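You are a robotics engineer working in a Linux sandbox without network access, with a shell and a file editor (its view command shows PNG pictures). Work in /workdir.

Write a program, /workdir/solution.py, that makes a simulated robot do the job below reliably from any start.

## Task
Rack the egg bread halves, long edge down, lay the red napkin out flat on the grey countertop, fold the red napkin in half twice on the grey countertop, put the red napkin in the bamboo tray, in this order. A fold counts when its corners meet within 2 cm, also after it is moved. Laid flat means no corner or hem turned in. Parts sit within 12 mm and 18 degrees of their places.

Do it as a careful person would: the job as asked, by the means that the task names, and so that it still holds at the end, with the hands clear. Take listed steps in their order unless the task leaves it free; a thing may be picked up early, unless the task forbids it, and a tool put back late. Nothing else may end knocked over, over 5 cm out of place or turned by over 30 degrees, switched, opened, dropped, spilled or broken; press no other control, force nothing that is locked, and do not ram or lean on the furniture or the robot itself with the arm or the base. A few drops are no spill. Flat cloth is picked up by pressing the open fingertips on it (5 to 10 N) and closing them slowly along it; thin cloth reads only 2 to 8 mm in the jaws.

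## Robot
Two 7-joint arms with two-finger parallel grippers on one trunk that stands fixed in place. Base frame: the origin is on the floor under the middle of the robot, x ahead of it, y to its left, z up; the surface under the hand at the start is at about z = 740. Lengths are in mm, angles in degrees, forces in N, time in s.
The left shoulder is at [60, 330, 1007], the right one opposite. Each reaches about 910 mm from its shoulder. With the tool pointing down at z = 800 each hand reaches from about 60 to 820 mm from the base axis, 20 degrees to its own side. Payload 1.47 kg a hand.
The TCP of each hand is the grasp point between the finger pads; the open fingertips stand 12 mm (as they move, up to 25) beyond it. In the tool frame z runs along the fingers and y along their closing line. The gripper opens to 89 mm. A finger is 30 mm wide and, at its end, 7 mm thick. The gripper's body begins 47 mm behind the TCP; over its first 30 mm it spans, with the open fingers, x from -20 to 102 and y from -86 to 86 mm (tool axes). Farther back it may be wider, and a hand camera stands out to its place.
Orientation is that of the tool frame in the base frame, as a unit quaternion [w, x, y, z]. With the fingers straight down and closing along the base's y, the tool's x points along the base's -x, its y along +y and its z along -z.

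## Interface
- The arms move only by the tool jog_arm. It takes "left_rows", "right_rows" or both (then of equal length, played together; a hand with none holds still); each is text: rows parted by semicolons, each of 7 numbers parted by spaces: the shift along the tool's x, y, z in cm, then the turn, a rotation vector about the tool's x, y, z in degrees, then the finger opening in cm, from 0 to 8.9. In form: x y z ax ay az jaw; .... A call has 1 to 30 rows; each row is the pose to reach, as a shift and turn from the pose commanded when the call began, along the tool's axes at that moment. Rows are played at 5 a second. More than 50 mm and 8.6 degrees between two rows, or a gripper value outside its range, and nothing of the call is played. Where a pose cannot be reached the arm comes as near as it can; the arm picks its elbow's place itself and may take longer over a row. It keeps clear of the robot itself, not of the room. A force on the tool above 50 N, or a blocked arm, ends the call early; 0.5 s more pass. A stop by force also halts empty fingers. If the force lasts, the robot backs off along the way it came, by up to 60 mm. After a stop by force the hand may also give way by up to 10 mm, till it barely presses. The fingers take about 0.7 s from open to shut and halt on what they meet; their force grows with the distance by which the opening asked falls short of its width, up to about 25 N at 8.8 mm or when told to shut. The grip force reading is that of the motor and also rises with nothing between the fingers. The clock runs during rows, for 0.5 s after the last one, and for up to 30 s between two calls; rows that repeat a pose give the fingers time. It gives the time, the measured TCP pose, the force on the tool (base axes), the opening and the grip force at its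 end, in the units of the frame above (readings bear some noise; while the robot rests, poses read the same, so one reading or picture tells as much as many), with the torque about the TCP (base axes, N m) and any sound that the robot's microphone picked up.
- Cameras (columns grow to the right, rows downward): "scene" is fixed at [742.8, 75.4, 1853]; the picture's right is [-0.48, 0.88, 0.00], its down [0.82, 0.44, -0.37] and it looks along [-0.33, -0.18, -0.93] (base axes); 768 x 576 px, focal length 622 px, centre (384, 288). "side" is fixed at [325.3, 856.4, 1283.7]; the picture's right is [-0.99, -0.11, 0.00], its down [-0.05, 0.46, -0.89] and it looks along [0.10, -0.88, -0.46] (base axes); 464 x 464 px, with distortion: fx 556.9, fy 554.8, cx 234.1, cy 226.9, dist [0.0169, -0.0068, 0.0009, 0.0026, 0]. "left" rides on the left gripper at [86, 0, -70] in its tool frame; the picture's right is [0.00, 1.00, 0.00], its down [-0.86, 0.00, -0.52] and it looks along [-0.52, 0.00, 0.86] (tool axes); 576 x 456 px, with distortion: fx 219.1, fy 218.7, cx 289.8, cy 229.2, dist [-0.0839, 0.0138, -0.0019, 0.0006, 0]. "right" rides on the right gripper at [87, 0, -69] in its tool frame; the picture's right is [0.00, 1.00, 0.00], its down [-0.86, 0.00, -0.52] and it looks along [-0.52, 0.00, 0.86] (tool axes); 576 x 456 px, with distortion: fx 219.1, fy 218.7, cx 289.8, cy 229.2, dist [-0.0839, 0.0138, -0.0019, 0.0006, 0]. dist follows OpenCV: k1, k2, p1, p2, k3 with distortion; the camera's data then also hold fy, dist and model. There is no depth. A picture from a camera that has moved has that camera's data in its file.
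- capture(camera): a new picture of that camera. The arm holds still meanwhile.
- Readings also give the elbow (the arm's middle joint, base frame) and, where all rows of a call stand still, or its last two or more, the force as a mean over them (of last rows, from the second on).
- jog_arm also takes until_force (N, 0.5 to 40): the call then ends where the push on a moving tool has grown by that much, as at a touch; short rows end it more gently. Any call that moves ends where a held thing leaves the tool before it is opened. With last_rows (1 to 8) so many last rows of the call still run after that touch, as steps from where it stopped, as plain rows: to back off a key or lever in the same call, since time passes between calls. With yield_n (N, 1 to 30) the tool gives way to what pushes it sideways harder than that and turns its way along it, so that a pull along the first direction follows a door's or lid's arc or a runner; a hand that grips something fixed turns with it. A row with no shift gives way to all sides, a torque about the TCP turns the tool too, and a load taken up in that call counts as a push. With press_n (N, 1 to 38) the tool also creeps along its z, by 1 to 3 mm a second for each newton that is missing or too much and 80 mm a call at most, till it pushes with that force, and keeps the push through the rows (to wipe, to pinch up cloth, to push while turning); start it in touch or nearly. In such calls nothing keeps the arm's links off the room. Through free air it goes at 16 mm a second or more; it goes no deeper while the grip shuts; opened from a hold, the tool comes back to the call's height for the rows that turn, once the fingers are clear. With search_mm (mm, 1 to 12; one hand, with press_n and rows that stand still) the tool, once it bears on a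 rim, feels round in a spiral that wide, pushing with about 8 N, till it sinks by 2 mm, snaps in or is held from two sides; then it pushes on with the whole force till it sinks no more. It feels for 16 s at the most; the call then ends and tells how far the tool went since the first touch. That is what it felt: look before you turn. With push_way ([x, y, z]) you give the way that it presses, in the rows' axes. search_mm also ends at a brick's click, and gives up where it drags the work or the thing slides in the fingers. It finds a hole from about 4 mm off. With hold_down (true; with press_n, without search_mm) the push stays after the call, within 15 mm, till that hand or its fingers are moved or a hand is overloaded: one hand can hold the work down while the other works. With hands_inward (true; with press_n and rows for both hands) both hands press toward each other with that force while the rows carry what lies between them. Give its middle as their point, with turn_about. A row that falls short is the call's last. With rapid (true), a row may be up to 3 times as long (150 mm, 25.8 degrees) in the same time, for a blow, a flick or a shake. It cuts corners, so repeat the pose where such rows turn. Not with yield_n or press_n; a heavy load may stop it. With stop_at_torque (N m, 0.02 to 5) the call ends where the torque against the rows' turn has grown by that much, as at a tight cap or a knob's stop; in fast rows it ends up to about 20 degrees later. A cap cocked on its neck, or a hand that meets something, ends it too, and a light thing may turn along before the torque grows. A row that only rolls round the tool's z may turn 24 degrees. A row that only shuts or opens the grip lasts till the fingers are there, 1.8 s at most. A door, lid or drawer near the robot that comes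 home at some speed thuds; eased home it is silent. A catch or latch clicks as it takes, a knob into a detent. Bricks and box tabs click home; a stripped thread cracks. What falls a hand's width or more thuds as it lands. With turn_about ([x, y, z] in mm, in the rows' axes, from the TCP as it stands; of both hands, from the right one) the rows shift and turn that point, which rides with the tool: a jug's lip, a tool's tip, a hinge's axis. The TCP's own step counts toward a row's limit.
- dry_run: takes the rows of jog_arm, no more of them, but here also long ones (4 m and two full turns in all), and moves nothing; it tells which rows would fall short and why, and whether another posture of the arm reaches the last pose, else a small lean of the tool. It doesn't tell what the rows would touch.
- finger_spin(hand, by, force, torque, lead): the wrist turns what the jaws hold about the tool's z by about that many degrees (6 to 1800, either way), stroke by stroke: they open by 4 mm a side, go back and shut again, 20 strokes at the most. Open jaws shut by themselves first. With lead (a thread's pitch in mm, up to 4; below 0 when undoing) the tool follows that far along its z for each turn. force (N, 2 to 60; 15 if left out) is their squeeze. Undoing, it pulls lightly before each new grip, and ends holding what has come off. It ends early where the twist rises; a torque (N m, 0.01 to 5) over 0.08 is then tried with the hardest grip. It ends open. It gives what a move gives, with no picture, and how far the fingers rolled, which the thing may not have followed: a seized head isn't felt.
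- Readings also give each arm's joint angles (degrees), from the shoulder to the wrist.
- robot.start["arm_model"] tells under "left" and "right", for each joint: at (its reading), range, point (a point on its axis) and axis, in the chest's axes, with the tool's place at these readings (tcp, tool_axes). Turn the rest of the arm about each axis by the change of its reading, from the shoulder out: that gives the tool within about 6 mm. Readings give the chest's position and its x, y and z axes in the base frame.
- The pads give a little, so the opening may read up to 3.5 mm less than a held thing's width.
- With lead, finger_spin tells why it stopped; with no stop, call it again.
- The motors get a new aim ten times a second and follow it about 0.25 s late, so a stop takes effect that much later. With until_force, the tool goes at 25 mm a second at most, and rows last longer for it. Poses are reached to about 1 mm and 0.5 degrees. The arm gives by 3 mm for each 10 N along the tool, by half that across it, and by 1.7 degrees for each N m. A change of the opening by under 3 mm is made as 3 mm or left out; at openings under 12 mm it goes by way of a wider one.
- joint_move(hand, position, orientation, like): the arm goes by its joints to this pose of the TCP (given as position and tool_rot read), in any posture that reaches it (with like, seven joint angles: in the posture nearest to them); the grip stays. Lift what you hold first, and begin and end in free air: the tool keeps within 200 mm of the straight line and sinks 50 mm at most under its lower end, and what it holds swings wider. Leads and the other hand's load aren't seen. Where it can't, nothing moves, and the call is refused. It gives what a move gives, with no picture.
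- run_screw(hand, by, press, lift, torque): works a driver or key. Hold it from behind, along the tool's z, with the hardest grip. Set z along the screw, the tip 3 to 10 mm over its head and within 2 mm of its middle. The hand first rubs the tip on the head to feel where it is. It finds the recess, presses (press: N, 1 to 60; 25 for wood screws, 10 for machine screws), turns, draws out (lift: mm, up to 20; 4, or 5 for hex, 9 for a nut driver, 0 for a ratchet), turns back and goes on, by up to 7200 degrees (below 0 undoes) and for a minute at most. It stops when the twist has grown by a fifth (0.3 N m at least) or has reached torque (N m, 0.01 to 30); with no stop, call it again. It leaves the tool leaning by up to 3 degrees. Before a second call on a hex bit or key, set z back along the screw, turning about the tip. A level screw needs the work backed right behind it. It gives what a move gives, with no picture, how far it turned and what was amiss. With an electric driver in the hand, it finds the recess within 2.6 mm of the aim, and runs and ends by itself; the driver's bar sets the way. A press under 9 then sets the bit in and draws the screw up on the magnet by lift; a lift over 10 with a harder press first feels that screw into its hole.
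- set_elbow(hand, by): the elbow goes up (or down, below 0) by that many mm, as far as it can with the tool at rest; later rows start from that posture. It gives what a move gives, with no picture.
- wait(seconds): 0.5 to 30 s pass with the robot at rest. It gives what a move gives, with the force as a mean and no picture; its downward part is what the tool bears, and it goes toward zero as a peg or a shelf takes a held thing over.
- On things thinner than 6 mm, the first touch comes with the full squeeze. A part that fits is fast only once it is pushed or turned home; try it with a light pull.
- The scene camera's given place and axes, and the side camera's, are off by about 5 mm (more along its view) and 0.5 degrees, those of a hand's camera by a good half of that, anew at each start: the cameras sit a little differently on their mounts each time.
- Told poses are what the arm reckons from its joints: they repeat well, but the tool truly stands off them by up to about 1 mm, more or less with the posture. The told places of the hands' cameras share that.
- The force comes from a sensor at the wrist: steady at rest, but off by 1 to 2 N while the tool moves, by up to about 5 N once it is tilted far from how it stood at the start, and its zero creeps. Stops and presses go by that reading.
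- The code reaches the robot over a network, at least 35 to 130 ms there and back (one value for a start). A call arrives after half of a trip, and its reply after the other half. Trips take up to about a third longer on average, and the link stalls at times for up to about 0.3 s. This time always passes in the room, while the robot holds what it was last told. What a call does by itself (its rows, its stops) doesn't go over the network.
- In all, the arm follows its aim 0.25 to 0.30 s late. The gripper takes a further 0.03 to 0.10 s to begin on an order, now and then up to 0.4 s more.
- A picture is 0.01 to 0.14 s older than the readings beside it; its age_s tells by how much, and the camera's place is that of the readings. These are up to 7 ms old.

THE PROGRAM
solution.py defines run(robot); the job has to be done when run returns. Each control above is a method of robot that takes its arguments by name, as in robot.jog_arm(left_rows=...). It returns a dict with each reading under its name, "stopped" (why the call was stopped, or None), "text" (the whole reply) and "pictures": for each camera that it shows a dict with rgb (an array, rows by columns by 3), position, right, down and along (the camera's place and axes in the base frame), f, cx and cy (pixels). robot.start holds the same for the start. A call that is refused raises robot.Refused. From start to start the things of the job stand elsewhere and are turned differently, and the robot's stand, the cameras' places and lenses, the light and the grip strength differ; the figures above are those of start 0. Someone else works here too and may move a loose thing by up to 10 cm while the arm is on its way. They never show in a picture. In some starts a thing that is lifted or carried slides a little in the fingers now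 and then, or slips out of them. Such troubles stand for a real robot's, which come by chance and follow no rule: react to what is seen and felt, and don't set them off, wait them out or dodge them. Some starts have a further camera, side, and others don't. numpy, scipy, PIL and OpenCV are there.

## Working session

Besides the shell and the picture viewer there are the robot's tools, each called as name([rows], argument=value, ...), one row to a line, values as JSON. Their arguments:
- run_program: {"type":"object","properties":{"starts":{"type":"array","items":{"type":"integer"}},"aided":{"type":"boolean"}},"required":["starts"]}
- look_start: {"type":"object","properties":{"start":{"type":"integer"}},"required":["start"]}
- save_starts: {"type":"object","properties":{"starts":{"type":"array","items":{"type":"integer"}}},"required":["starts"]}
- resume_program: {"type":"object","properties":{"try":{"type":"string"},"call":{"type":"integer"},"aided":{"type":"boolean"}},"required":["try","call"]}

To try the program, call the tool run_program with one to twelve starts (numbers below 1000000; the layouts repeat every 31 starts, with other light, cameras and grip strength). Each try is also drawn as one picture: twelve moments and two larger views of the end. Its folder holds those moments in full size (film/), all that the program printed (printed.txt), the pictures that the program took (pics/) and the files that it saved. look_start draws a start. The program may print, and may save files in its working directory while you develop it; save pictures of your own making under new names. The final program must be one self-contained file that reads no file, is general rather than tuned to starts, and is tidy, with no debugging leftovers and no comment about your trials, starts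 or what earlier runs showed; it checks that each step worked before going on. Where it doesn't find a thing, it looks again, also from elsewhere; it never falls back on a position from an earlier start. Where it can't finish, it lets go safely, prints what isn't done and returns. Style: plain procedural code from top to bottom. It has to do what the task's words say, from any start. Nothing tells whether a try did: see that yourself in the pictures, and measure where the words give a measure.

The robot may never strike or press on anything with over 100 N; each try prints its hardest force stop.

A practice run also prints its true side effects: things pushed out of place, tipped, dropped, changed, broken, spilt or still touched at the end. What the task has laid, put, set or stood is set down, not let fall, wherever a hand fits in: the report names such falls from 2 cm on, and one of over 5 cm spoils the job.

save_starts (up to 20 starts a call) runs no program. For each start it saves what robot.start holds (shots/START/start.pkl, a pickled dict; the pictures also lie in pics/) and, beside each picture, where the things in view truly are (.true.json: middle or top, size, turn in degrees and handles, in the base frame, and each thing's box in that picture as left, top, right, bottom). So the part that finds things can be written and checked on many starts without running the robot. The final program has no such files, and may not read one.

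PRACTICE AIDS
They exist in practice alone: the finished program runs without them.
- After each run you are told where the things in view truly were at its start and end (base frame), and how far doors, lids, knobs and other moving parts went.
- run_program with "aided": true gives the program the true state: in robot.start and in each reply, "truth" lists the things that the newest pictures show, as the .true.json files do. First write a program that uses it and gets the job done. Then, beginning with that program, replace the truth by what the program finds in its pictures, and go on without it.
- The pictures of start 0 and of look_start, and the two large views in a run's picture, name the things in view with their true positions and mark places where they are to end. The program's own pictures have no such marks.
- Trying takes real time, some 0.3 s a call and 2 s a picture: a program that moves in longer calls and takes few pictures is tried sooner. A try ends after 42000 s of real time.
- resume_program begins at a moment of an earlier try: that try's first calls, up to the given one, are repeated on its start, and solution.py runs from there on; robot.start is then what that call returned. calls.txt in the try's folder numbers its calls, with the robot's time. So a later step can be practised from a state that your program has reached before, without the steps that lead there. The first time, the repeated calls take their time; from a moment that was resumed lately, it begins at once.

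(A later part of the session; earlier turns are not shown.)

```bash
cd /workdir; cat src/a_motion.py src/dev_log.py
```

```text
import itertools
import math

import cv2
import numpy as np
from scipy import ndimage
from scipy.optimize import least_squares
from scipy.spatial.transform import Rotation

HANDS = ('left', 'right')
TABLE = 740.0
KEEP = float('nan')
UP = np.array([0.0, 0.0, 1.0])

BREAD = np.array([93.0, 49.0, 17.0])
PLATE = np.array([112.0, 128.0, 6.0])
HOOPS = 42.0
SLOTS = (39.0, 13.0, -13.0, -39.0)
TRAY = np.array([220.0, 220.0, 30.0])
SIDE = 330.0

now = {}
jaws = {}
greys = {}
mounts = {}
room = {}


class Trouble(Exception):
    """A step could not be done."""


# ---------------------------------------------------------------- geometry

def wrap(angle, period=360.0):
    return (angle + period / 2) % period - period / 2


def unit(angle):
    return np.array([math.cos(math.radians(angle)), math.sin(math.radians(angle))])


def heading(vector):
    return math.degrees(math.atan2(vector[1], vector[0]))


def length(vector):
    return float(np.linalg.norm(vector))


def spot(xy, z):
    return np.array([xy[0], xy[1], z], float)


def level(yaw):
    """Axes with x along yaw and z up."""
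    return Rotation.from_rotvec(UP * yaw, degrees=True).as_matrix()


def frame(yaw, lean=(0, 0)):
    """Tool axes: fingers down, camera toward yaw, then the wrist leant along lean (degrees)."""
    c, s = unit(yaw)
    upright = np.array([[c, s, 0], [s, -c, 0], [0, 0, -1]])
    return Rotation.from_rotvec([-lean[1], lean[0], 0], degrees=True).as_matrix() @ upright


def yaw_and_lean(axes):
    back = -axes[:, 2]
    tilt = math.degrees(math.atan2(length(back[:2]), back[2]))
    lean = back[:2] * tilt / max(length(back[:2]), 1e-9)
    upright = Rotation.from_rotvec([lean[1], -lean[0], 0], degrees=True).as_matrix() @ axes
    return heading(upright[:, 0]), lean


def tip_length(opening):
    """How far the fingertips stand beyond the TCP."""
    return math.sqrt(55 ** 2 - (opening / 2 - 8.5) ** 2) - 29.7


def shoulder(hand):
    return np.array(now['chest position']) + now['arm_model'][hand]['point'][0]


def slack(hand, point, lean=(0, 0)):
    """Reach that the arm has to spare at this pose (mm)."""
    along = frame(0, lean)[:, 2]
    wrist = np.asarray(point, float) - 247 * along - shoulder(hand)
    axial = wrist @ along
    return 649 - math.hypot(axial, length(wrist - axial * along) - 76)


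def outward(hand, point):
    return heading(np.asarray(point)[:2] - shoulder(hand)[:2])


def easy_yaw(hand, point, yaw):
    """Of the two yaws with the same closing line, the one farther from the wrist's stop."""
    base = outward(hand, point)
    return base + wrap(yaw - base, 180)


def reach_lean(hand, point, spare=25):
    """The least lean toward the shoulder that brings the point within reach."""
    toward = -unit(outward(hand, point))
    for tilt in range(0, 60, 2):
        if slack(hand, point, toward * tilt) >= spare:
            break
    return toward * tilt


# ---------------------------------------------------------------- motion

def note(reply):
    now.update({key: value for key, value in reply.items() if key != 'pictures' and value is not None})
    now['stopped'] = reply.get('stopped')
    return reply


def position(hand):
    return np.array(now[hand + '_position'], float)


def axes_of(hand):
    w, x, y, z = now[hand + '_tool_rot']
    return Rotation.from_quat([x, y, z, w]).as_matrix()


def opening(hand):
    return now[hand + '_opening']


def force(hand):
    return np.array(now[hand + '_force'], float)


def at(xy=(KEEP, KEEP), z=KEEP, yaw=KEEP, lean=(KEEP, KEEP), jaw=KEEP):
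    """A waypoint; what is left out stays as it was."""
    return np.array([xy[0], xy[1], z, yaw, lean[0], lean[1], jaw], float)


def pose(point, axes=None, jaw=KEEP):
    """A waypoint from a point and tool axes."""
    return at(point, point[2], *(() if axes is None else yaw_and_lean(axes)), jaw=jaw)


def here(hand):
    return pose(position(hand), axes_of(hand), jaws[hand])


def play(robot, rows, **options):
    """Plays rows (mm and degrees, in tool axes) for one hand or both."""
    text = {hand + '_rows': '; '.join(' '.join(f'{v:.3f}' for v in np.multiply(row, [.1, .1, .1, 1, 1, 1, .1]))
                                     for row in rows[hand]) for hand in rows}
    note(robot.jog_arm(**text, **options))
    for hand in rows:
        jaws[hand] = rows[hand][-1][6]
    return not now['stopped']


def waypoints(hand, targets):
    """Fills in a hand's waypoints, with yaws that keep the wrist off its stop."""
    path = [here(hand)]
    base = outward(hand, path[0][:2])
    roll = now[hand + '_joint angles'][6] * (1 if hand == 'left' else -1)
    path[0][3] = base + roll + wrap(path[0][3] - base - roll)
    for target in targets:
        point = np.where(np.isnan(target), path[-1], target)
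        if not np.isnan(target[3]):
            base = outward(hand, point[:2])
            near = path[-1][3] + wrap(point[3] - path[-1][3])
            point[3] = near if abs(near - base) < 185 else base + wrap(point[3] - base)
        path.append(point)
    return path


def move(robot, targets, step=45, turn=8, hold=0, **options):
    """Moves the hands together through their waypoints; False where the robot stopped on the way."""
    paths = {hand: waypoints(hand, np.atleast_2d(points)) for hand, points in targets.items()}
    poses = {hand: [] for hand in paths}
    for leg in range(len(next(iter(paths.values()))) - 1):
        spans = {hand: path[leg + 1] - path[leg] for hand, path in paths.items()}
        count = max(max(math.ceil(length(span[:3]) / step), math.ceil((abs(span[3]) + length(span[4:6])) / turn), 1)
                    for span in spans.values())
        for hand, path in paths.items():
            poses[hand] += [path[leg] + spans[hand] * k / count for k in range(1, count + 1)]
    for hand in poses:
        poses[hand] += [poses[hand][-1]] * hold
    for first in range(0, len(next(iter(poses.values()))), 30):
        rows = {}
        for hand in poses:
            start, axes = position(hand), axes_of(hand)
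            rows[hand] = [[*(axes.T @ (pose[:3] - start)),
                           *Rotation.from_matrix(axes.T @ frame(pose[3], pose[4:6])).as_rotvec(degrees=True), pose[6]]
                          for pose in poses[hand][first:first + 30]]
        try:
            if not play(robot, rows, **options):
                return False
        except robot.Refused:
            return False
    return all(length(position(hand) - paths[hand][-1][:3]) < 12 for hand in paths)


def dwell(robot, hands, rows=2, jaw=None, **options):
    """Rows in place, at a new opening if one is given."""
    return play(robot, {hand: [[0, 0, 0, 0, 0, 0, jaws[hand] if jaw is None else jaw]] * rows for hand in hands}, **options)


def repose(robot, hand, target):
    """Brings the arm to a waypoint by its joints, with the elbow up; the grip stays."""
    target = np.where(np.isnan(target), here(hand), target)
    x, y, z, w = Rotation.from_matrix(frame(target[3], target[4:6])).as_quat()
    side = 1 if hand == 'left' else -1
    swing = outward(hand, target)
    stretch = length(target[:2] + 4 * target[4:6] - shoulder(hand)[:2])
    like = [-side * swing, (stretch - 440) / 7, 0, min(200 - stretch / 6, 160), 0, 60, side * wrap(target[3] - swing)]
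    try:
        note(robot.joint_move(hand=hand, position=target[:3].tolist(), orientation=[w, x, y, z], like=[float(v) for v in like]))
    except robot.Refused:
        return move(robot, {hand: target})
    return length(position(hand) - target[:3]) < 12


# ---------------------------------------------------------------- DEV
import os, time, traceback, builtins, pickle
START = int(os.getcwd().split('start')[-1].split('_')[0])
LOG = open('log.txt', 'a'); T0 = time.time(); TRUTH = {}
def log(*a): builtins.print(*a, file=LOG, flush=True)
def say(*a): builtins.print(*a); log('##', *a)
class Spy:
    def __init__(s, r): s.r = r; s.Refused = r.Refused; s.start = r.start; s.n = 0; s.truth(r.start)
    def truth(s, r):
        T = r.get('truth') or []
        for t in T:
            o = TRUTH.get(t['name'])
            if o and t['name'] in ('toast rack', 'bamboo tray') and length(np.subtract(o['centre'], t['centre'])) > 6: say('TRUTHMOVE', t['name'], o['centre'], o['yaw'], t['centre'], t['yaw'], now['time'])
            TRUTH[t['name']] = t
        B = [t for t in T if 'bread' in t['name']]
        if B: TRUTH['breads'] = B
        return T
    def __getattr__(s, name):
        def f(**kw):
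            try: r = getattr(s.r, name)(**kw)
            except s.Refused as e: log('REFUSED', name, str(e)[:200]); raise
            s.n += 1; T = s.truth(r)
            fr = [f for f in traceback.extract_stack()[:-1] if f.name not in ('play', 'move', 'dwell', 'look', 'cap', 'repose', 'f', 'run', '<module>', '<dictcomp>', '<listcomp>', '_run_code', '_run_module_as_main')][-1]; who = fr.name
            if name == 'capture':
                with open('caps.pkl', 'ab') as fh: pickle.dump(dict(n=s.n, who=who, line=fr.lineno, camera=kw['camera'], now={k: v for k, v in now.items() if k not in ('truth', 'text')}, truth=T, greys=dict(greys), mounts=dict(mounts), room=dict(room)), fh)
            ex = {k: v for k, v in kw.items() if not k.endswith('_rows') and k not in ('position', 'orientation', 'like')}
            line = f"{s.n} {time.time()-T0:.0f}s t={r.get('time')} {who} {name[:3]} {' '.join(f'{k}={v}' for k, v in ex.items())}"
            if name != 'capture':
                for h in HANDS:
                    if (h + '_rows' in kw or kw.get('hand') == h) and h + '_position' in r:
                        w, x, y, z = r[h + '_tool_rot']; yw, ln = yaw_and_lean(Rotation.from_quat([x, y, z, w]).as_matrix())
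                        line += f" |{h[0]} {np.round(r[h+'_position']).astype(int).tolist()} y{yw:.0f} l{ln[0]:.0f},{ln[1]:.0f} F{np.round(r[h+'_force'],1).tolist()} j{r[h+'_opening']}/{r[h+'_grasp_force']} q7={r[h+'_joint angles'][6]:.0f}".replace(', ', ',')
            elif any(t['name'] == 'red napkin' for t in T): line += f" nap {nap()} {TRUTH['red napkin']['lies_open']}"
            if r.get('stopped'): line += ' STOP ' + r['stopped'][:90]
            if 'sound' in r.get('text', '') : line += ' SOUND ' + r['text'][r['text'].index('sound'):][:60]
            log(line)
            return r
        return f
def nap(): return str(np.array(TRUTH['red napkin']['own_corners']).astype(int).tolist()).replace(', ', ',')
def ncorners(): return np.array(TRUTH['red napkin']['own_corners'], float)
def spread():
    C = ncorners(); return round(max(np.linalg.norm(a - b) for a in C for b in C))
def run(robot):
    robot = Spy(robot); note(robot.start)
    if 'arm_model' not in now: now['arm_model'] = {'left': {'point': [[60, 330, 0]]}, 'right': {'point': [[60, -330, 0]]}}
    if 'left_position' not in now: note(robot.wait(seconds=0.5))
    for h in HANDS: jaws[h] = 0 if opening(h) < 9 else min(88, opening(h))
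    try: main(robot)
    except Exception as e: say('EXC', repr(e)[:100], [(f.name, f.lineno) for f in traceback.extract_tb(e.__traceback__)][-4:])
```

```bash
cd /workdir; cat src/b_vision.py
```

```text
# ---------------------------------------------------------------- pictures

def project(picture, points):
    """Pixels of points given in the base frame; far outside the picture for those it cannot show."""
    rays = np.asarray(points, float) - picture['position']
    depth = rays @ picture['along']
    x, y = (rays @ picture[way] / np.maximum(depth, 1e-3) for way in ('right', 'down'))
    r2 = x * x + y * y
    hidden = (depth < 1) | (r2 > 4)
    if picture.get('dist') is not None:
        k1, k2, p1, p2, k3 = picture['dist']
        gain = 1 + r2 * (k1 + r2 * (k2 + r2 * k3))
        x, y = x * gain + 2 * p1 * x * y + p2 * (r2 + 2 * x * x), y * gain + p1 * (r2 + 2 * y * y) + 2 * p2 * x * y
    pixels = np.stack([picture['cx'] + picture['f'] * x, picture['cy'] + picture.get('fy', picture['f']) * y], -1)
    pixels[hidden] = -1e4
    return pixels.astype(np.float32)


def read(image, pixels):
    return ndimage.map_coordinates(image, [pixels[..., 1], pixels[..., 0]], order=1)


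def sample(picture, layer, points):
    """A layer of the picture at a 2D array of points."""
    return cv2.remap(picture[layer], project(picture, points), None, cv2.INTER_LINEAR)


def plane(centre, half, z, pitch=1.0):
    """A level grid of points, with x along its columns and y along its rows."""
    steps = np.arange(-half, half, pitch)
    x, y = np.meshgrid(centre[0] + steps, centre[1] + steps)
    return np.stack([x, y, np.full_like(x, z)], -1)


def disc(radius):
    return cv2.getStructuringElement(cv2.MORPH_ELLIPSE, (2 * radius + 1, 2 * radius + 1))


def opened(mask, radius):
    return cv2.morphologyEx(mask.astype(np.uint8), cv2.MORPH_OPEN, disc(radius)) > 0


def closed(mask, radius):
    return cv2.morphologyEx(mask.astype(np.uint8), cv2.MORPH_CLOSE, disc(radius)) > 0


def grown(mask, radius):
    return cv2.dilate(mask.astype(np.uint8), disc(radius)) > 0


def blobs(mask, least=1):
    """The connected parts of a mask, the largest first."""
    count, labels, stats, _ = cv2.connectedComponentsWithStats(mask.astype(np.uint8))
    return [labels == k for k in sorted(range(1, count), key=lambda k: -stats[k, 4]) if stats[k, 4] >= least]


def ramp(values, low, high):
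    return np.clip((values - low) / (high - low), 0, 1).astype(np.float32)


def mount_error(picture, hand):
    """How far a hand's camera sits from its told place (tool axes), from the outline of the open fingers."""
    half, tip = opening(hand) / 2 + 1.0, tip_length(opening(hand))
    edges = [((12, half, tip), (-12, half, tip), (0, 0, 1)),
             ((-15, half, tip - 3), (-15, half, tip - 24), (-1, 0, 0)),
             ((15, half + 7, tip - 2), (15, half + 7, tip - 13), (0, 1, 0)),
             ((15, half + 2.5, tip), (15, half + 5.5, tip), (0, 0, 1))]
    sides = ([1, 1, 1], [1, -1, 1])
    rim = np.concatenate([np.linspace(a, b, 8) * side for a, b, _ in edges for side in sides])
    out = np.repeat([np.multiply(way, side) for *_, way in edges for side in sides], 8, 0)
    light = cv2.GaussianBlur(np.sqrt(picture['rgb'].max(-1).astype(np.float32)), (0, 0), 1.0)
    best = np.zeros(3)
    for span, gap in ((9, 2), (2, 1), (0.5, 1)):
        shifts = best + span * np.mgrid[-1:1:13j, -1:1:13j, -1:1:13j].reshape(3, -1).T
        outer, inner = (read(light, project(picture, position(hand) + (rim + out * way - shifts[:, None]) @ axes_of(hand).T))
                        for way in (gap, -gap))
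        contrast = (outer - inner).mean(1)
        best = shifts[contrast.argmax()]
    return best if contrast.max() > 1.8 else np.zeros(3)


def past_fingers(picture, hand):
    """The part of a hand camera's picture that its own gripper leaves free."""
    half, tip = opening(hand) / 2, tip_length(opening(hand))
    seen = np.ones(picture['rgb'].shape[:2], np.float32)
    seen[int(picture['cy'] + 0.55 * picture['f']):] = 0
    for side in (1, -1):
        for ys, zs in (((-2, 11), (1.5, -44)), ((-2, 27), (-30, -58))):
            corners = np.array([(x, side * (half + y), tip + z) for x in (-17, 17) for y in ys for z in zs])
            hull = cv2.convexHull(project(picture, position(hand) + corners @ axes_of(hand).T))
            cv2.fillConvexPoly(seen, hull.round().astype(np.int32), 0)
    return seen


def develop(picture, camera):
    """Adds layers (0 to 1) that tell the things apart by their colour against the grey countertop."""
    picture = {**picture, **{key: np.array(picture[key], float) for key in ('position', 'right', 'down', 'along')}}
    rgb = cv2.GaussianBlur(np.asarray(picture['rgb'], np.float32), (0, 0), 0.7) + 4
    picture.update(hue=np.log(rgb[..., :2] / rgb[..., 1:]), light=np.log(rgb.max(-1)), seen=np.ones_like(rgb[..., 0]))
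    if camera in HANDS:
        if camera not in mounts:
            mounts[camera] = mount_error(picture, camera)
        picture['position'] += axes_of(camera) @ mounts[camera]
        picture['seen'] = past_fingers(picture, camera)
    if camera not in greys:
        points = plane((620, 0), 450, TABLE, 6)[:, 38:-38]
        hues = sample(picture, 'hue', points)[sample(picture, 'seen', points) > 0.99]
        greys[camera] = np.array([0, 0.05], np.float32)
        for spread in (0.3, 0.12, 0.06):
            near = hues[np.abs(hues - greys[camera]).max(-1) < spread]
            greys[camera] = np.median(near, 0) if len(near) else greys[camera]
    red, yellow = np.moveaxis(picture['hue'] - greys[camera], -1, 0)
    warm = ramp(yellow, 0.13, 0.3) * ramp(1.3 * yellow + 0.1 - red, 0, 0.1)
    tan = ramp(red + yellow, 0.14, 0.34) * ramp(2 * yellow + 0.1 - red, 0, 0.1)
    rails = ramp(cv2.morphologyEx(picture['light'], cv2.MORPH_TOPHAT, disc(7)), 0.1, 0.3) * grown(tan > 0.7, 12)
    picture.update(redness=red, yellowness=yellow, warm=warm, rack=cv2.morphologyEx(np.maximum(tan, rails), cv2.MORPH_CLOSE, disc(2)),
                   crumb=ramp(yellow, 0.2, 0.4) * ramp(yellow - 2.2 * red, 0.1, 0.3),
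                   bread=warm * np.maximum(ramp(yellow, 0.5, 0.8), ramp(yellow - 2.2 * red, 0.1, 0.3)),
                   red=ramp(red, 0.35, 0.65) * ramp(red - 1.3 * yellow, 0, 0.2))
    picture['no bread'] = picture['seen'] * ~closed(opened(picture['bread'] > 0.7, 3), 8)
    return picture


def look(robot, camera):
    return develop(robot.capture(camera=camera)['pictures'][camera], camera)


def box_of(points):
    """The least box round points: its middle, its long and short side and the heading of the long one."""
    middle, sides, angle = cv2.minAreaRect(np.ascontiguousarray(points[:, :2], np.float32))
    return np.array(middle), max(sides), min(sides), angle + (90 if sides[1] > sides[0] else 0)


def slab(size, radius):
    """Points round a slab with rounded corners, about its middle."""
    ring = [np.sign(unit(angle)) * (size[:2] / 2 - radius) + unit(angle) * radius for angle in np.arange(7.5, 360, 15)]
    return np.array([spot(point, z * size[2]) for point in ring for z in (-0.4, 0.4)])


def outline_match(picture, layer, points, gap):
    """Contrast of a layer across the outline of a convex body, and the share of that outline in view."""
    view = picture['no bread' if layer == 'rack' else 'seen']
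    hull = cv2.convexHull(project(picture, points), clockwise=False)[:, 0]
    ring = np.vstack([hull, hull[:1]])
    run = np.r_[0, np.cumsum(np.linalg.norm(np.diff(ring, axis=0), axis=1))]
    if not 20 < run[-1] < 4000:
        return 0.0, 0.0
    ahead, behind = (np.stack([np.interp(np.linspace(0, run[-1], 120) + step, run, ring[:, k], period=run[-1])
                               for k in (0, 1)], 1) for step in (0.5, -0.5))
    rim, out = (ahead + behind) / 2, (ahead - behind)[:, ::-1] * [gap, -gap]
    seen = read(view, rim + out) * read(view, rim - out)
    return ((read(picture[layer], rim - out) - read(picture[layer], rim + out)) * seen).mean(), seen.mean()


def fit_outline(picture, layer, body, guess, steps):
    """The values for which the outline of body(values) suits a layer best, and how well (0 to 1)."""
    best = np.array(guess, float)
    for gap, scale in ((8, 1), (4, 0.5), (2.5, 0.25), (2, 0.125)):
        moves = scale * np.vstack([np.zeros(len(best)), np.diag(steps), -np.diag(steps)])
        for _ in range(12):
            choice = np.argmax([outline_match(picture, layer, body(best + step), gap)[0] for step in moves])
            best += moves[choice]
            if choice == 0:
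                break
    contrast, seen = outline_match(picture, layer, body(best), 2.5)
    return best, contrast / max(seen, 0.35)


def fit_lying(picture, layer, size, radius, middle, yaw):
    """Middle, heading and quality of fit of a slab that lies on the countertop near the given place."""
    shape = slab(size, radius)
    (x, y, yaw), quality = fit_outline(picture, layer, lambda v: spot(v, TABLE + size[2] / 2) + shape @ level(v[2]).T,
                                       [*middle, yaw], [3, 3, 3])
    return np.array([x, y]), yaw, quality


def find_lying(picture, layer, size, radius, centre, half, apart_from=()):
    """Searches a square of the countertop for a squarish slab; returns what fit_lying does."""
    points = plane(centre, half, TABLE + size[2] * 0.7, 4)
    image = (sample(picture, layer, points) - 0.5) * sample(picture, 'seen', points)
    for middle, yaw, *sides in apart_from:
        image[(np.abs((points - spot(middle, 0)) @ level(yaw))[..., :2] < np.array(sides) / 2 + 6).all(-1)] = -0.5
    patch = plane((0, 0), 4 * int(length(size[:2]) / 8 + 5), 0, 4)
    tries = []
    for yaw in range(0, 90, 6):
        depth = (size[:2].mean() / 2 - np.abs(patch @ level(yaw))[..., :2]).min(-1)
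        inner, outer = (depth > 0) & (depth < 30), (depth < 0) & (depth > -16)
        kernel = (inner / inner.sum() - outer / outer.sum()).astype(np.float32)
        score = cv2.filter2D(image, -1, kernel, borderType=cv2.BORDER_CONSTANT)
        tries.append((score.max(), yaw, *points.reshape(-1, 3)[score.argmax(), :2]))
    _, yaw, *middle = max(tries)
    if size[0] != size[1]:
        patch = spot(middle, TABLE + 15) + plane((0, 0), 40, 0, 2) @ level(yaw).T
        light, seen = sample(picture, 'light', patch), sample(picture, 'seen', patch) > 0.99
        across, along = ((np.abs(slope) * seen).sum() for slope in np.gradient(light))
        yaw += 90 * (along > across)
    return fit_lying(picture, layer, size, radius, middle, yaw)


def flat_breads(picture, centre, half):
    """Middle and heading of each bread half that lies face up."""
    points = plane(centre, half, TABLE + BREAD[2], 2)
    crumb = sample(picture, 'crumb', points) * sample(picture, 'seen', points) > 0.5
    found = []
    for part in blobs(opened(ndimage.binary_fill_holes(crumb), 5), 500):
        middle, long, short, yaw = box_of(points[part])
        if long < 1.5 * BREAD[0] and 0.65 * BREAD[1] < short < 1.5 * BREAD[1]:
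            for layer in ('warm', 'bread'):
                *place, quality = fit_lying(picture, layer, BREAD, 9, middle, yaw)
                if quality > 0.5:
                    found.append(place)
                    break
    return found


def stray_breads(picture, centre, half):
    """Middle and heading of each patch that has the colour of bread, however it lies."""
    points = plane(centre, half, TABLE + 25, 2)
    bread = sample(picture, 'bread', points) * sample(picture, 'seen', points) > 0.5
    boxes = [box_of(points[part]) for part in blobs(opened(closed(bread, 2), 3), 250)]
    return [(middle, yaw) for middle, long, _, yaw in boxes if long < 2 * BREAD[0]]


def slot_offset(picture, seat):
    """How far the half that stands at this seat is off along its slot, by where its top ends; 0 if unclear."""
    along = spot(unit(room['rack'][1]), 0)
    away = -np.sign((picture['position'] - seat) @ along)
    reach = np.arange(0.0, 80)
    line = seat + BREAD[1] / 2 * UP + away * reach[:, None] * along
    points = line + np.array([-3, 0, 3])[:, None, None] * np.cross(UP, along)
    crust = ndimage.grey_closing(sample(picture, 'warm', points).max(0), 13) > 0.5
    beyond = reach[np.argmin(crust)] - 42
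    return away * beyond if abs(beyond) < 26 and sample(picture, 'seen', points)[1, np.argmin(crust)] > 0.5 else 0


# ---------------------------------------------------------------- looking round

def stand_aside(robot, hand):
    """Takes an empty hand up and out to its own side."""
    y = 480 if hand == 'left' else room['lane']
    move(robot, {hand: at(z=max(position(hand)[2], 900))})
    repose(robot, hand, at((360, y), 980, 0, (0, 0)))


def lookouts(robot):
    """Pictures of the countertop from one place after another."""
    yield look(robot, 'scene')
    stand_aside(robot, 'left')
    move(robot, {'right': at(z=max(position('right')[2], 900), jaw=88)})
    for x, y in ((400, 0), (540, 110), (400, 280), (560, 380)):
        repose(robot, 'right', at((x, room['lane'] + y), 1060, 180, (0, 0)))
        yield look(robot, 'right')
    stand_aside(robot, 'right')
    yield look(robot, 'scene')


def search(robot, finder, pictures=()):
    """The first thing that finder returns for the given pictures, or else for new ones; None if there is none."""
    for picture in itertools.chain(pictures, lookouts(robot)):
        found = finder(picture)
        if found:
            return found
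    return None


def tray_in(picture):
    middle, yaw, quality = find_lying(picture, 'warm', TRAY, 20, (560, room['lane']), 480)
    return (middle, wrap(yaw, 90)) if quality > 0.65 else None


def rack_in(picture, near=None):
    others = [(*room['tray'], *TRAY[:2])] + [(*bread, *BREAD[:2]) for bread in room['breads']]
    if near:
        fits = [find_lying(picture, 'rack', PLATE, 10, near[0], 200, others), fit_lying(picture, 'rack', PLATE, 10, *near)]
    else:
        fits = [find_lying(picture, 'rack', PLATE, 10, (620, room['lane']), 480, others)]
    middle, yaw, quality = max(fits, key=lambda fit: fit[2])
    return (middle, yaw) if quality > (0.62 if near else 0.5) else None


def loose(breads):
    return [bread for bread in breads if 'rack' not in room or length(bread[0] - room['rack'][0]) > 70]


def breads_in(picture):
    return loose(flat_breads(picture, (600, room['lane'] + 150), 540))


def strays_in(picture):
    found = loose(stray_breads(picture, (600, room['lane'] + 150), 540))
    return [(middle, yaw) for middle, yaw in found
            if middle[0] > room['front'] and middle[1] > room['wall'] and np.abs(middle - room['tray'][0]).max() > 130]


def survey(robot):
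    """Finds the tray, the bread and the rack, and from them how far the hands may go."""
    room.update(lane=position('right')[1], breads=[])
    pictures = [develop(robot.start['pictures'][camera], camera) for camera in ('right', 'scene', 'left')]
    room['tray'] = search(robot, tray_in, pictures)
    if not room['tray']:
        raise Trouble('the tray was not found')
    rim = spot(room['tray'][0], 0) + slab(TRAY, 20) @ level(room['tray'][1]).T
    room.update(front=rim[:, 0].min(), wall=rim[:, 1].min() - 5, lane=room['tray'][0][1] + 110)
    for picture in pictures:
        room['breads'] += [new for new in breads_in(picture) if all(length(new[0] - old[0]) > 40 for old in room['breads'])]
    room['rack'] = search(robot, rack_in, pictures)
    if not room['rack']:
        raise Trouble('the rack was not found')
```

```bash
cd /workdir; cat src/c_bread.py
```

```text
# ---------------------------------------------------------------- the bread
#
# A half that lies flat can only be taken across its width, and has to be held by its faces to go into a slot.
# So the right hand passes it to the left, which rolls it upright and gives it back.
# A half's axes are its length, width and thickness.

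PASS_TILT = 25
TO_LEFT = np.array([0, *unit(PASS_TILT)])
PASS_UP = np.array([0, *unit(PASS_TILT + 90)])
SOFT = 4


def spanned(lengthwise, widthwise):
    return np.stack([lengthwise, widthwise, np.cross(lengthwise, widthwise)], 1)


def passing_place():
    return np.array([430, max(room['wall'] + 440, -380), 880])


def held_as(middle, axes):
    """A thing's place and axes as the right tool sees them."""
    back = axes_of('right').T
    return back @ (middle - position('right')), back @ axes


def bringing(held, middle, axes):
    """The waypoint at which the right hand has what it holds at this place."""
    tool = axes @ held[1].T
    return pose(middle - tool @ held[0], tool)


def holds(hand, size):
    return abs(opening(hand) - size) < 4.5 and now[hand + '_grasp_force'] > 2.5


def grip(robot, hand, size):
    """Closes softly on bread of this size."""
    dwell(robot, [hand], 2, size - SOFT)
    return holds(hand, size)


def leans_to_reach(tip, yaw, most_across):
    """The least leans, along yaw and across it, with which the right fingertips get to a point."""
    toward = -unit(outward('right', tip))
    along, across = (way if way @ toward > 0 else -way for way in (unit(yaw), unit(yaw + 90)))
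    for first, second in sorted(itertools.product(range(0, 50, 2), range(most_across + 1)), key=lambda t: t[0] + 4 * t[1]):
        lean = along * first + across * second
        if slack('right', tip - 24 * frame(yaw, lean)[:, 2], lean) >= 10:
            return along * first, across * second
    return None


def off_the_wall(point, yaw):
    """Of the two yaws with this closing line, one that suits the wrist and keeps the camera off the wall."""
    yaw = easy_yaw('right', point, yaw)
    return yaw + 180 if point[1] + 104 * unit(yaw)[1] - 22 * abs(unit(yaw)[0]) < room['wall'] + 15 else yaw


def draw_nearer(robot, middle, yaw):
    """Hooks the fingertips behind a half that is too far off to grip and slides it in."""
    way = outward('right', middle)
    out = spot(unit(way), 0)
    tip = spot(middle, TABLE + 14) + out * (np.abs(unit(way - yaw)) @ BREAD[:2] / 2 + 8)
    axes = frame(way, reach_lean('right', tip - 12 * out + 20 * UP, 10))
    start = tip - tip_length(40) * axes[:, 2]
    pull = length(middle - shoulder('right')[:2]) - 675
    move(robot, {'right': [pose(start - 40 * out + 70 * UP, axes, 40), pose(start + 30 * UP)]})
    move(robot, {'right': pose(start)}, step=4, until_force=5)
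    move(robot, {'right': pose(position('right') - pull * out)}, step=12)
    move(robot, {'right': [pose(position('right') + 8 * out + 5 * UP), at(z=start[2] + 60)]}, step=20)
    return middle - pull * unit(way)


def lay_flat(robot, middle, yaw):
    """Pushes a half that stands on edge or lies on something sideways, so that it comes to lie on the countertop."""
    way = unit(yaw + 90) if unit(yaw + 90)[1] < 0 else unit(yaw - 90)
    way = -way if middle[1] + 110 * way[1] < room['tray'][0][1] + 120 else way
    start = middle - 45 * way
    lean = reach_lean('right', spot(start, 800))
    repose(robot, 'right', at(start, 900, off_the_wall(start, yaw), lean))
    move(robot, {'right': at(z=840, jaw=10)})
    move(robot, {'right': at(z=TABLE + 48)}, step=5, until_force=3)
    move(robot, {'right': [at(start + 85 * way), at(z=880)]}, step=12)


def pick_bread(robot, middle, yaw):
    """Takes the half near this place across its width and lifts it; returns how it is held, or None."""
    for _ in range(5):
        yaw = off_the_wall(middle, yaw)
        leans = leans_to_reach(spot(middle, TABLE + 8), yaw, 6)
        axes = frame(yaw, sum(leans) if leans else reach_lean('right', spot(middle, TABLE + 40)))
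        tip = spot(middle - 6 * unit(yaw), TABLE + 2.5 + 15 * abs(axes[2, 0]) + 28 * abs(axes[2, 1]))
        down = tip - tip_length(BREAD[1]) * axes[:, 2]
        above = down - 75 * axes[:, 2]
        if length(position('right') - above) > 90:
            repose(robot, 'right', pose(spot(above - 20 * axes[:, 2], 890), axes))
        move(robot, {'right': pose(above, axes, 64)}, hold=1)
        found = loose(flat_breads(look(robot, 'right'), middle, 190))
        if not found:
            return None
        seen, heads = min(found, key=lambda bread: length(bread[0] - middle))
        shift, turn = seen - middle, wrap(heads - yaw, 180)
        middle, yaw = seen, yaw + turn
        room['breads'] = [bread for bread in room['breads'] if length(bread[0] - middle) > 30]
        if length(shift) > 20 or abs(turn) > 12:
            continue
        if not leans:
            middle = draw_nearer(robot, middle, yaw)
            continue
        axes = level(turn) @ axes
        down = tip + spot(shift, 0) - tip_length(BREAD[1]) * axes[:, 2]
        move(robot, {'right': pose(down - 22 * axes[:, 2], axes)}, step=30)
        move(robot, {'right': pose(down)}, step=4, until_force=5)
        short = position('right')[2] - down[2]
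        if short < 9 and grip(robot, 'right', BREAD[1]):
            held = held_as(spot(middle, TABLE + short + BREAD[2] / 2), level(yaw))
            move(robot, {'right': pose(spot(down - 30 * axes[:, 2], 885))}, step=30)
            if holds('right', BREAD[1]):
                return held
        say('  pick', round(short), opening('right'))
        dwell(robot, ['right'], 2, 64)
        move(robot, {'right': pose(above)})
        if short >= 9:
            lay_flat(robot, middle, yaw)
    return None


def left_beside(gap, yaw=KEEP, jaw=KEEP):
    """The left hand's waypoint on the line along which it takes a half by its end."""
    point = passing_place() + TO_LEFT * (BREAD[0] / 2 - 22 + tip_length(BREAD[2]) + gap)
    return at(point, point[2], yaw, (0, 90 - PASS_TILT), jaw)


def pass_to_left(robot, held, axes, size):
    """The right hand, which grips this size, gives its half to the left."""
    roll = 0 if size == BREAD[1] else 90
    move(robot, {'left': left_beside(110, roll, 38)})
    if not (repose(robot, 'right', bringing(held, passing_place(), axes)) and holds('right', size)):
        return False
    move(robot, {'left': [left_beside(35), left_beside(15), left_beside(0)]})
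    if not grip(robot, 'left', BREAD[2]):
        dwell(robot, ['left'], 2, 38)
        move(robot, {'left': left_beside(110)})
        return False
    dwell(robot, ['right'], 2, size + 15)
    move(robot, {'right': pose(position('right') - 55 * axes_of('right')[:, 2])}, step=30)
    return holds('left', BREAD[2])


def take_upright(robot, tilt):
    """The right hand takes the half from the left by its faces, leaning back from its camera by tilt."""
    side = -1 if tilt < 0 else 1
    axes = frame(90 * side, (0, -PASS_TILT - abs(tilt)))
    for depth in np.array([13, 19]) - 5 * math.sin(math.radians(abs(tilt))):
        point = passing_place() + PASS_UP * (BREAD[1] / 2 - depth) - tip_length(BREAD[2]) * axes[:, 2]
        move(robot, {'left': left_beside(0, 90), 'right': pose(point - 45 * axes[:, 2], axes, 38)})
        if not holds('left', BREAD[2]):
            return None
        if move(robot, {'right': pose(point)}, step=20) and grip(robot, 'right', BREAD[2]):
            held = held_as(passing_place(), spanned(side * TO_LEFT, PASS_UP))
            dwell(robot, ['left'], 2, 38)
            move(robot, {'left': left_beside(60)})
            return held if holds('right', BREAD[2]) else None
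        dwell(robot, ['right'], 2, 38)
    move(robot, {'right': pose(point - 60 * axes[:, 2])})
    return None


def put_back(robot):
    """Sets any half that a hand still holds down on the countertop, and leaves both hands open and clear."""
    for hand in ('right', 'left'):
        if now[hand + '_grasp_force'] > 2.5 and opening(hand) > 12:
            if hand == 'left':
                stand_aside(robot, 'right')
            place = passing_place()[:2] + (0, -110 if hand == 'right' else -40)
            move(robot, {hand: at(place, 860, 0 if hand == 'left' else KEEP, (0, 45 if hand == 'left' else 0))})
            move(robot, {hand: at(z=TABLE + 20)}, step=5, until_force=4)
            dwell(robot, [hand], 3, opening(hand) + 20)
            move(robot, {hand: pose(position(hand) - 90 * axes_of(hand)[:, 2])}, step=25)
    move(robot, {'right': at(z=max(position('right')[2], 890))})


def seat_of(slot):
    """Where the middle of a half that stands in this slot is."""
    middle, yaw = room['rack']
    return spot(middle + unit(yaw + 90) * SLOTS[slot], TABLE + PLATE[2] + BREAD[1] / 2 + 1)


def track_rack(picture):
    """Renews the rack's place from a near picture; returns how far that shifted it, or None if it is not seen."""
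    middle, yaw = room['rack']
    found = rack_in(picture, room['rack'])
    if not found:
        return None
    room['rack'] = found[0], yaw + wrap(found[1] - yaw, 180)
    return length(found[0] - middle) + abs(room['rack'][1] - yaw)


def inspect_rack(robot):
    """Looks at the rack from near by, till it is where it was thought to be."""
    for _ in range(4):
        middle, yaw = room['rack']
        way = outward('right', middle)
        point = spot(middle - 15 * unit(way), 900)
        repose(robot, 'right', at(point, point[2], way, reach_lean('right', point)))
        dwell(robot, ['right'], 1, 88)
        if track_rack(look(robot, 'right')) is None:
            found = search(robot, rack_in)
            if not found:
                break
            room['rack'] = found[0], yaw + wrap(found[1] - yaw, 180)
        elif length(room['rack'][0] - middle) < 30:
            return
    raise Trouble('the rack was not found')


def way_into(slot):
    """The tool's yaw for this slot, its lean back from the camera, and its lean across the slot."""
    seat = seat_of(slot)
    yaw = off_the_wall(seat, room['rack'][1])
    leans = leans_to_reach(seat + 40 * UP, yaw, 16)
    if not leans:
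        raise Trouble('the rack is out of reach')
    return yaw, -leans[0] @ unit(yaw), leans[1]


def let_stand(robot, slot, axes):
    """Lets go of a half in its slot, looks at it, and shifts it along the slot if it is off."""
    for _ in range(3):
        down = position('right')
        dwell(robot, ['right'], 2, BREAD[2] + 7)
        move(robot, {'right': pose(down + 50 * axes[:, 1] - 25 * axes_of('right')[:, 2])}, step=20, hold=1)
        picture = look(robot, 'right')
        track_rack(picture)
        off = slot_offset(picture, seat_of(slot)) * spot(unit(room['rack'][1]), 0)
        say('  seen', round(off[:2] @ unit(room['rack'][1])), 'true', *true_slot(slot))
        if length(off) < 8:
            return
        move(robot, {'right': pose(down + 20 * axes[:, 1])}, step=25)
        move(robot, {'right': pose(down - 2 * UP)}, step=3, until_force=3)
        if grip(robot, 'right', BREAD[2]):
            move(robot, {'right': [pose(down + 6 * UP), pose(down + 6 * UP - off)]}, step=6)
            move(robot, {'right': pose(down - off - 2 * UP)}, step=2.5, until_force=3)
    dwell(robot, ['right'], 2, BREAD[2] + 7)
    move(robot, {'right': pose(position('right') + 70 * axes[:, 1])}, step=20)


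def stand_in(robot, held, tilt, slot):
    """Lowers the held half into a slot and lets go; False if it is still held or was lost."""
    sideways = [0, 3, -3]
    for _ in range(6):
        yaw, needed, across = way_into(slot)
        if abs(needed) > 8 and abs(needed) - tilt * np.sign(needed) > 8:
            return False
        axes = Rotation.from_rotvec([-across[1], across[0], 0], degrees=True).as_matrix() @ spanned(spot(unit(yaw), 0), UP)
        over = seat_of(slot) + 60 * axes[:, 1] - 12 * np.sign(tilt) * axes[:, 0]
        if length(position('right') - over) > 110:
            repose(robot, 'right', bringing(held, over + 30 * UP - tilt * axes[:, 0], axes))
        move(robot, {'right': bringing(held, over, axes)}, step=30, hold=1)
        shift = track_rack(look(robot, 'right')) if holds('right', BREAD[2]) else None
        if shift is None:
            return False
        if shift > 12:
            continue
        axes = level(wrap(room['rack'][1] - yaw, 180)) @ axes
        seat = seat_of(slot) - 8 * spot(axes[:, 1], 0) + 1.5 * UP + sideways.pop(0) * axes[:, 2]
        move(robot, {'right': bringing(held, seat + 52 * axes[:, 1], axes)}, step=25)
        move(robot, {'right': [bringing(held, seat + height * axes[:, 1], axes) for height in (*range(48, 15, -4), *np.arange(15, -1, -2.5))]},
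             until_force=3)
        short = (position('right') + axes_of('right') @ held[0] - seat)[2]
        if short > 5 or tilt: say('  in', slot, 'short', round(short), 'tilt', round(tilt), round(length(across)))
        if short < 17:
            let_stand(robot, slot, axes)
            return True
        if not sideways:
            break
    move(robot, {'right': bringing(held, over, axes)}, step=25)
    return False


def rack_one(robot, held, free):
    """Turns the half in the right hand upright and stands it in one of the free slots."""
    axes, size = spanned(TO_LEFT, np.cross(PASS_UP, TO_LEFT)), BREAD[1]
    for attempt in range(3):
        if not pass_to_left(robot, held, axes, size):
            break
        if attempt:
            move(robot, {'right': at(z=position('right')[2] + 30)})
            inspect_rack(robot)
            free.append(free.pop(0))
            repose(robot, 'right', at(passing_place()[:2] - (0, 70), 980, 90, (0, -PASS_TILT)))
        tilt = way_into(free[0])[1]
        held = take_upright(robot, tilt)
        if held and stand_in(robot, held, tilt, free[0]):
            return free.pop(0)
        if not (held and holds('right', BREAD[2])):
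            break
        axes, size = spanned((-1 if tilt < 0 else 1) * TO_LEFT, PASS_UP), BREAD[2]
    say('  lost', attempt, opening('right'), opening('left'), str(now['stopped'])[:70])
    put_back(robot)


def rack_breads(robot):
    """Stands every bread half in the rack; returns how many slots stay free."""
    waiting = left_beside(190, 0, 38)
    repose(robot, 'left', waiting)
    inspect_rack(robot)
    free, failures = list(range(len(SLOTS))), 0
    for _ in range(4 * len(SLOTS)):
        if not free:
            break
        room['breads'] = room['breads'] or (failures < 2 and search(robot, breads_in)) or []
        if not room['breads']:
            strays = search(robot, strays_in)
            if not strays:
                break
            lay_flat(robot, *strays[0])
            room['breads'], failures = strays[:1], 0
        room['breads'].sort(key=lambda bread: length(bread[0] - shoulder('right')[:2]))
        if length(position('left') - waiting[:3]) > 200:
            repose(robot, 'left', waiting)
        move(robot, {'left': waiting})
        held = pick_bread(robot, *room['breads'].pop(0))
        failures = 0 if held else failures + 1
        if held:
            rack_one(robot, held, free)
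        else: say('  no pick')
    return len(free)
```

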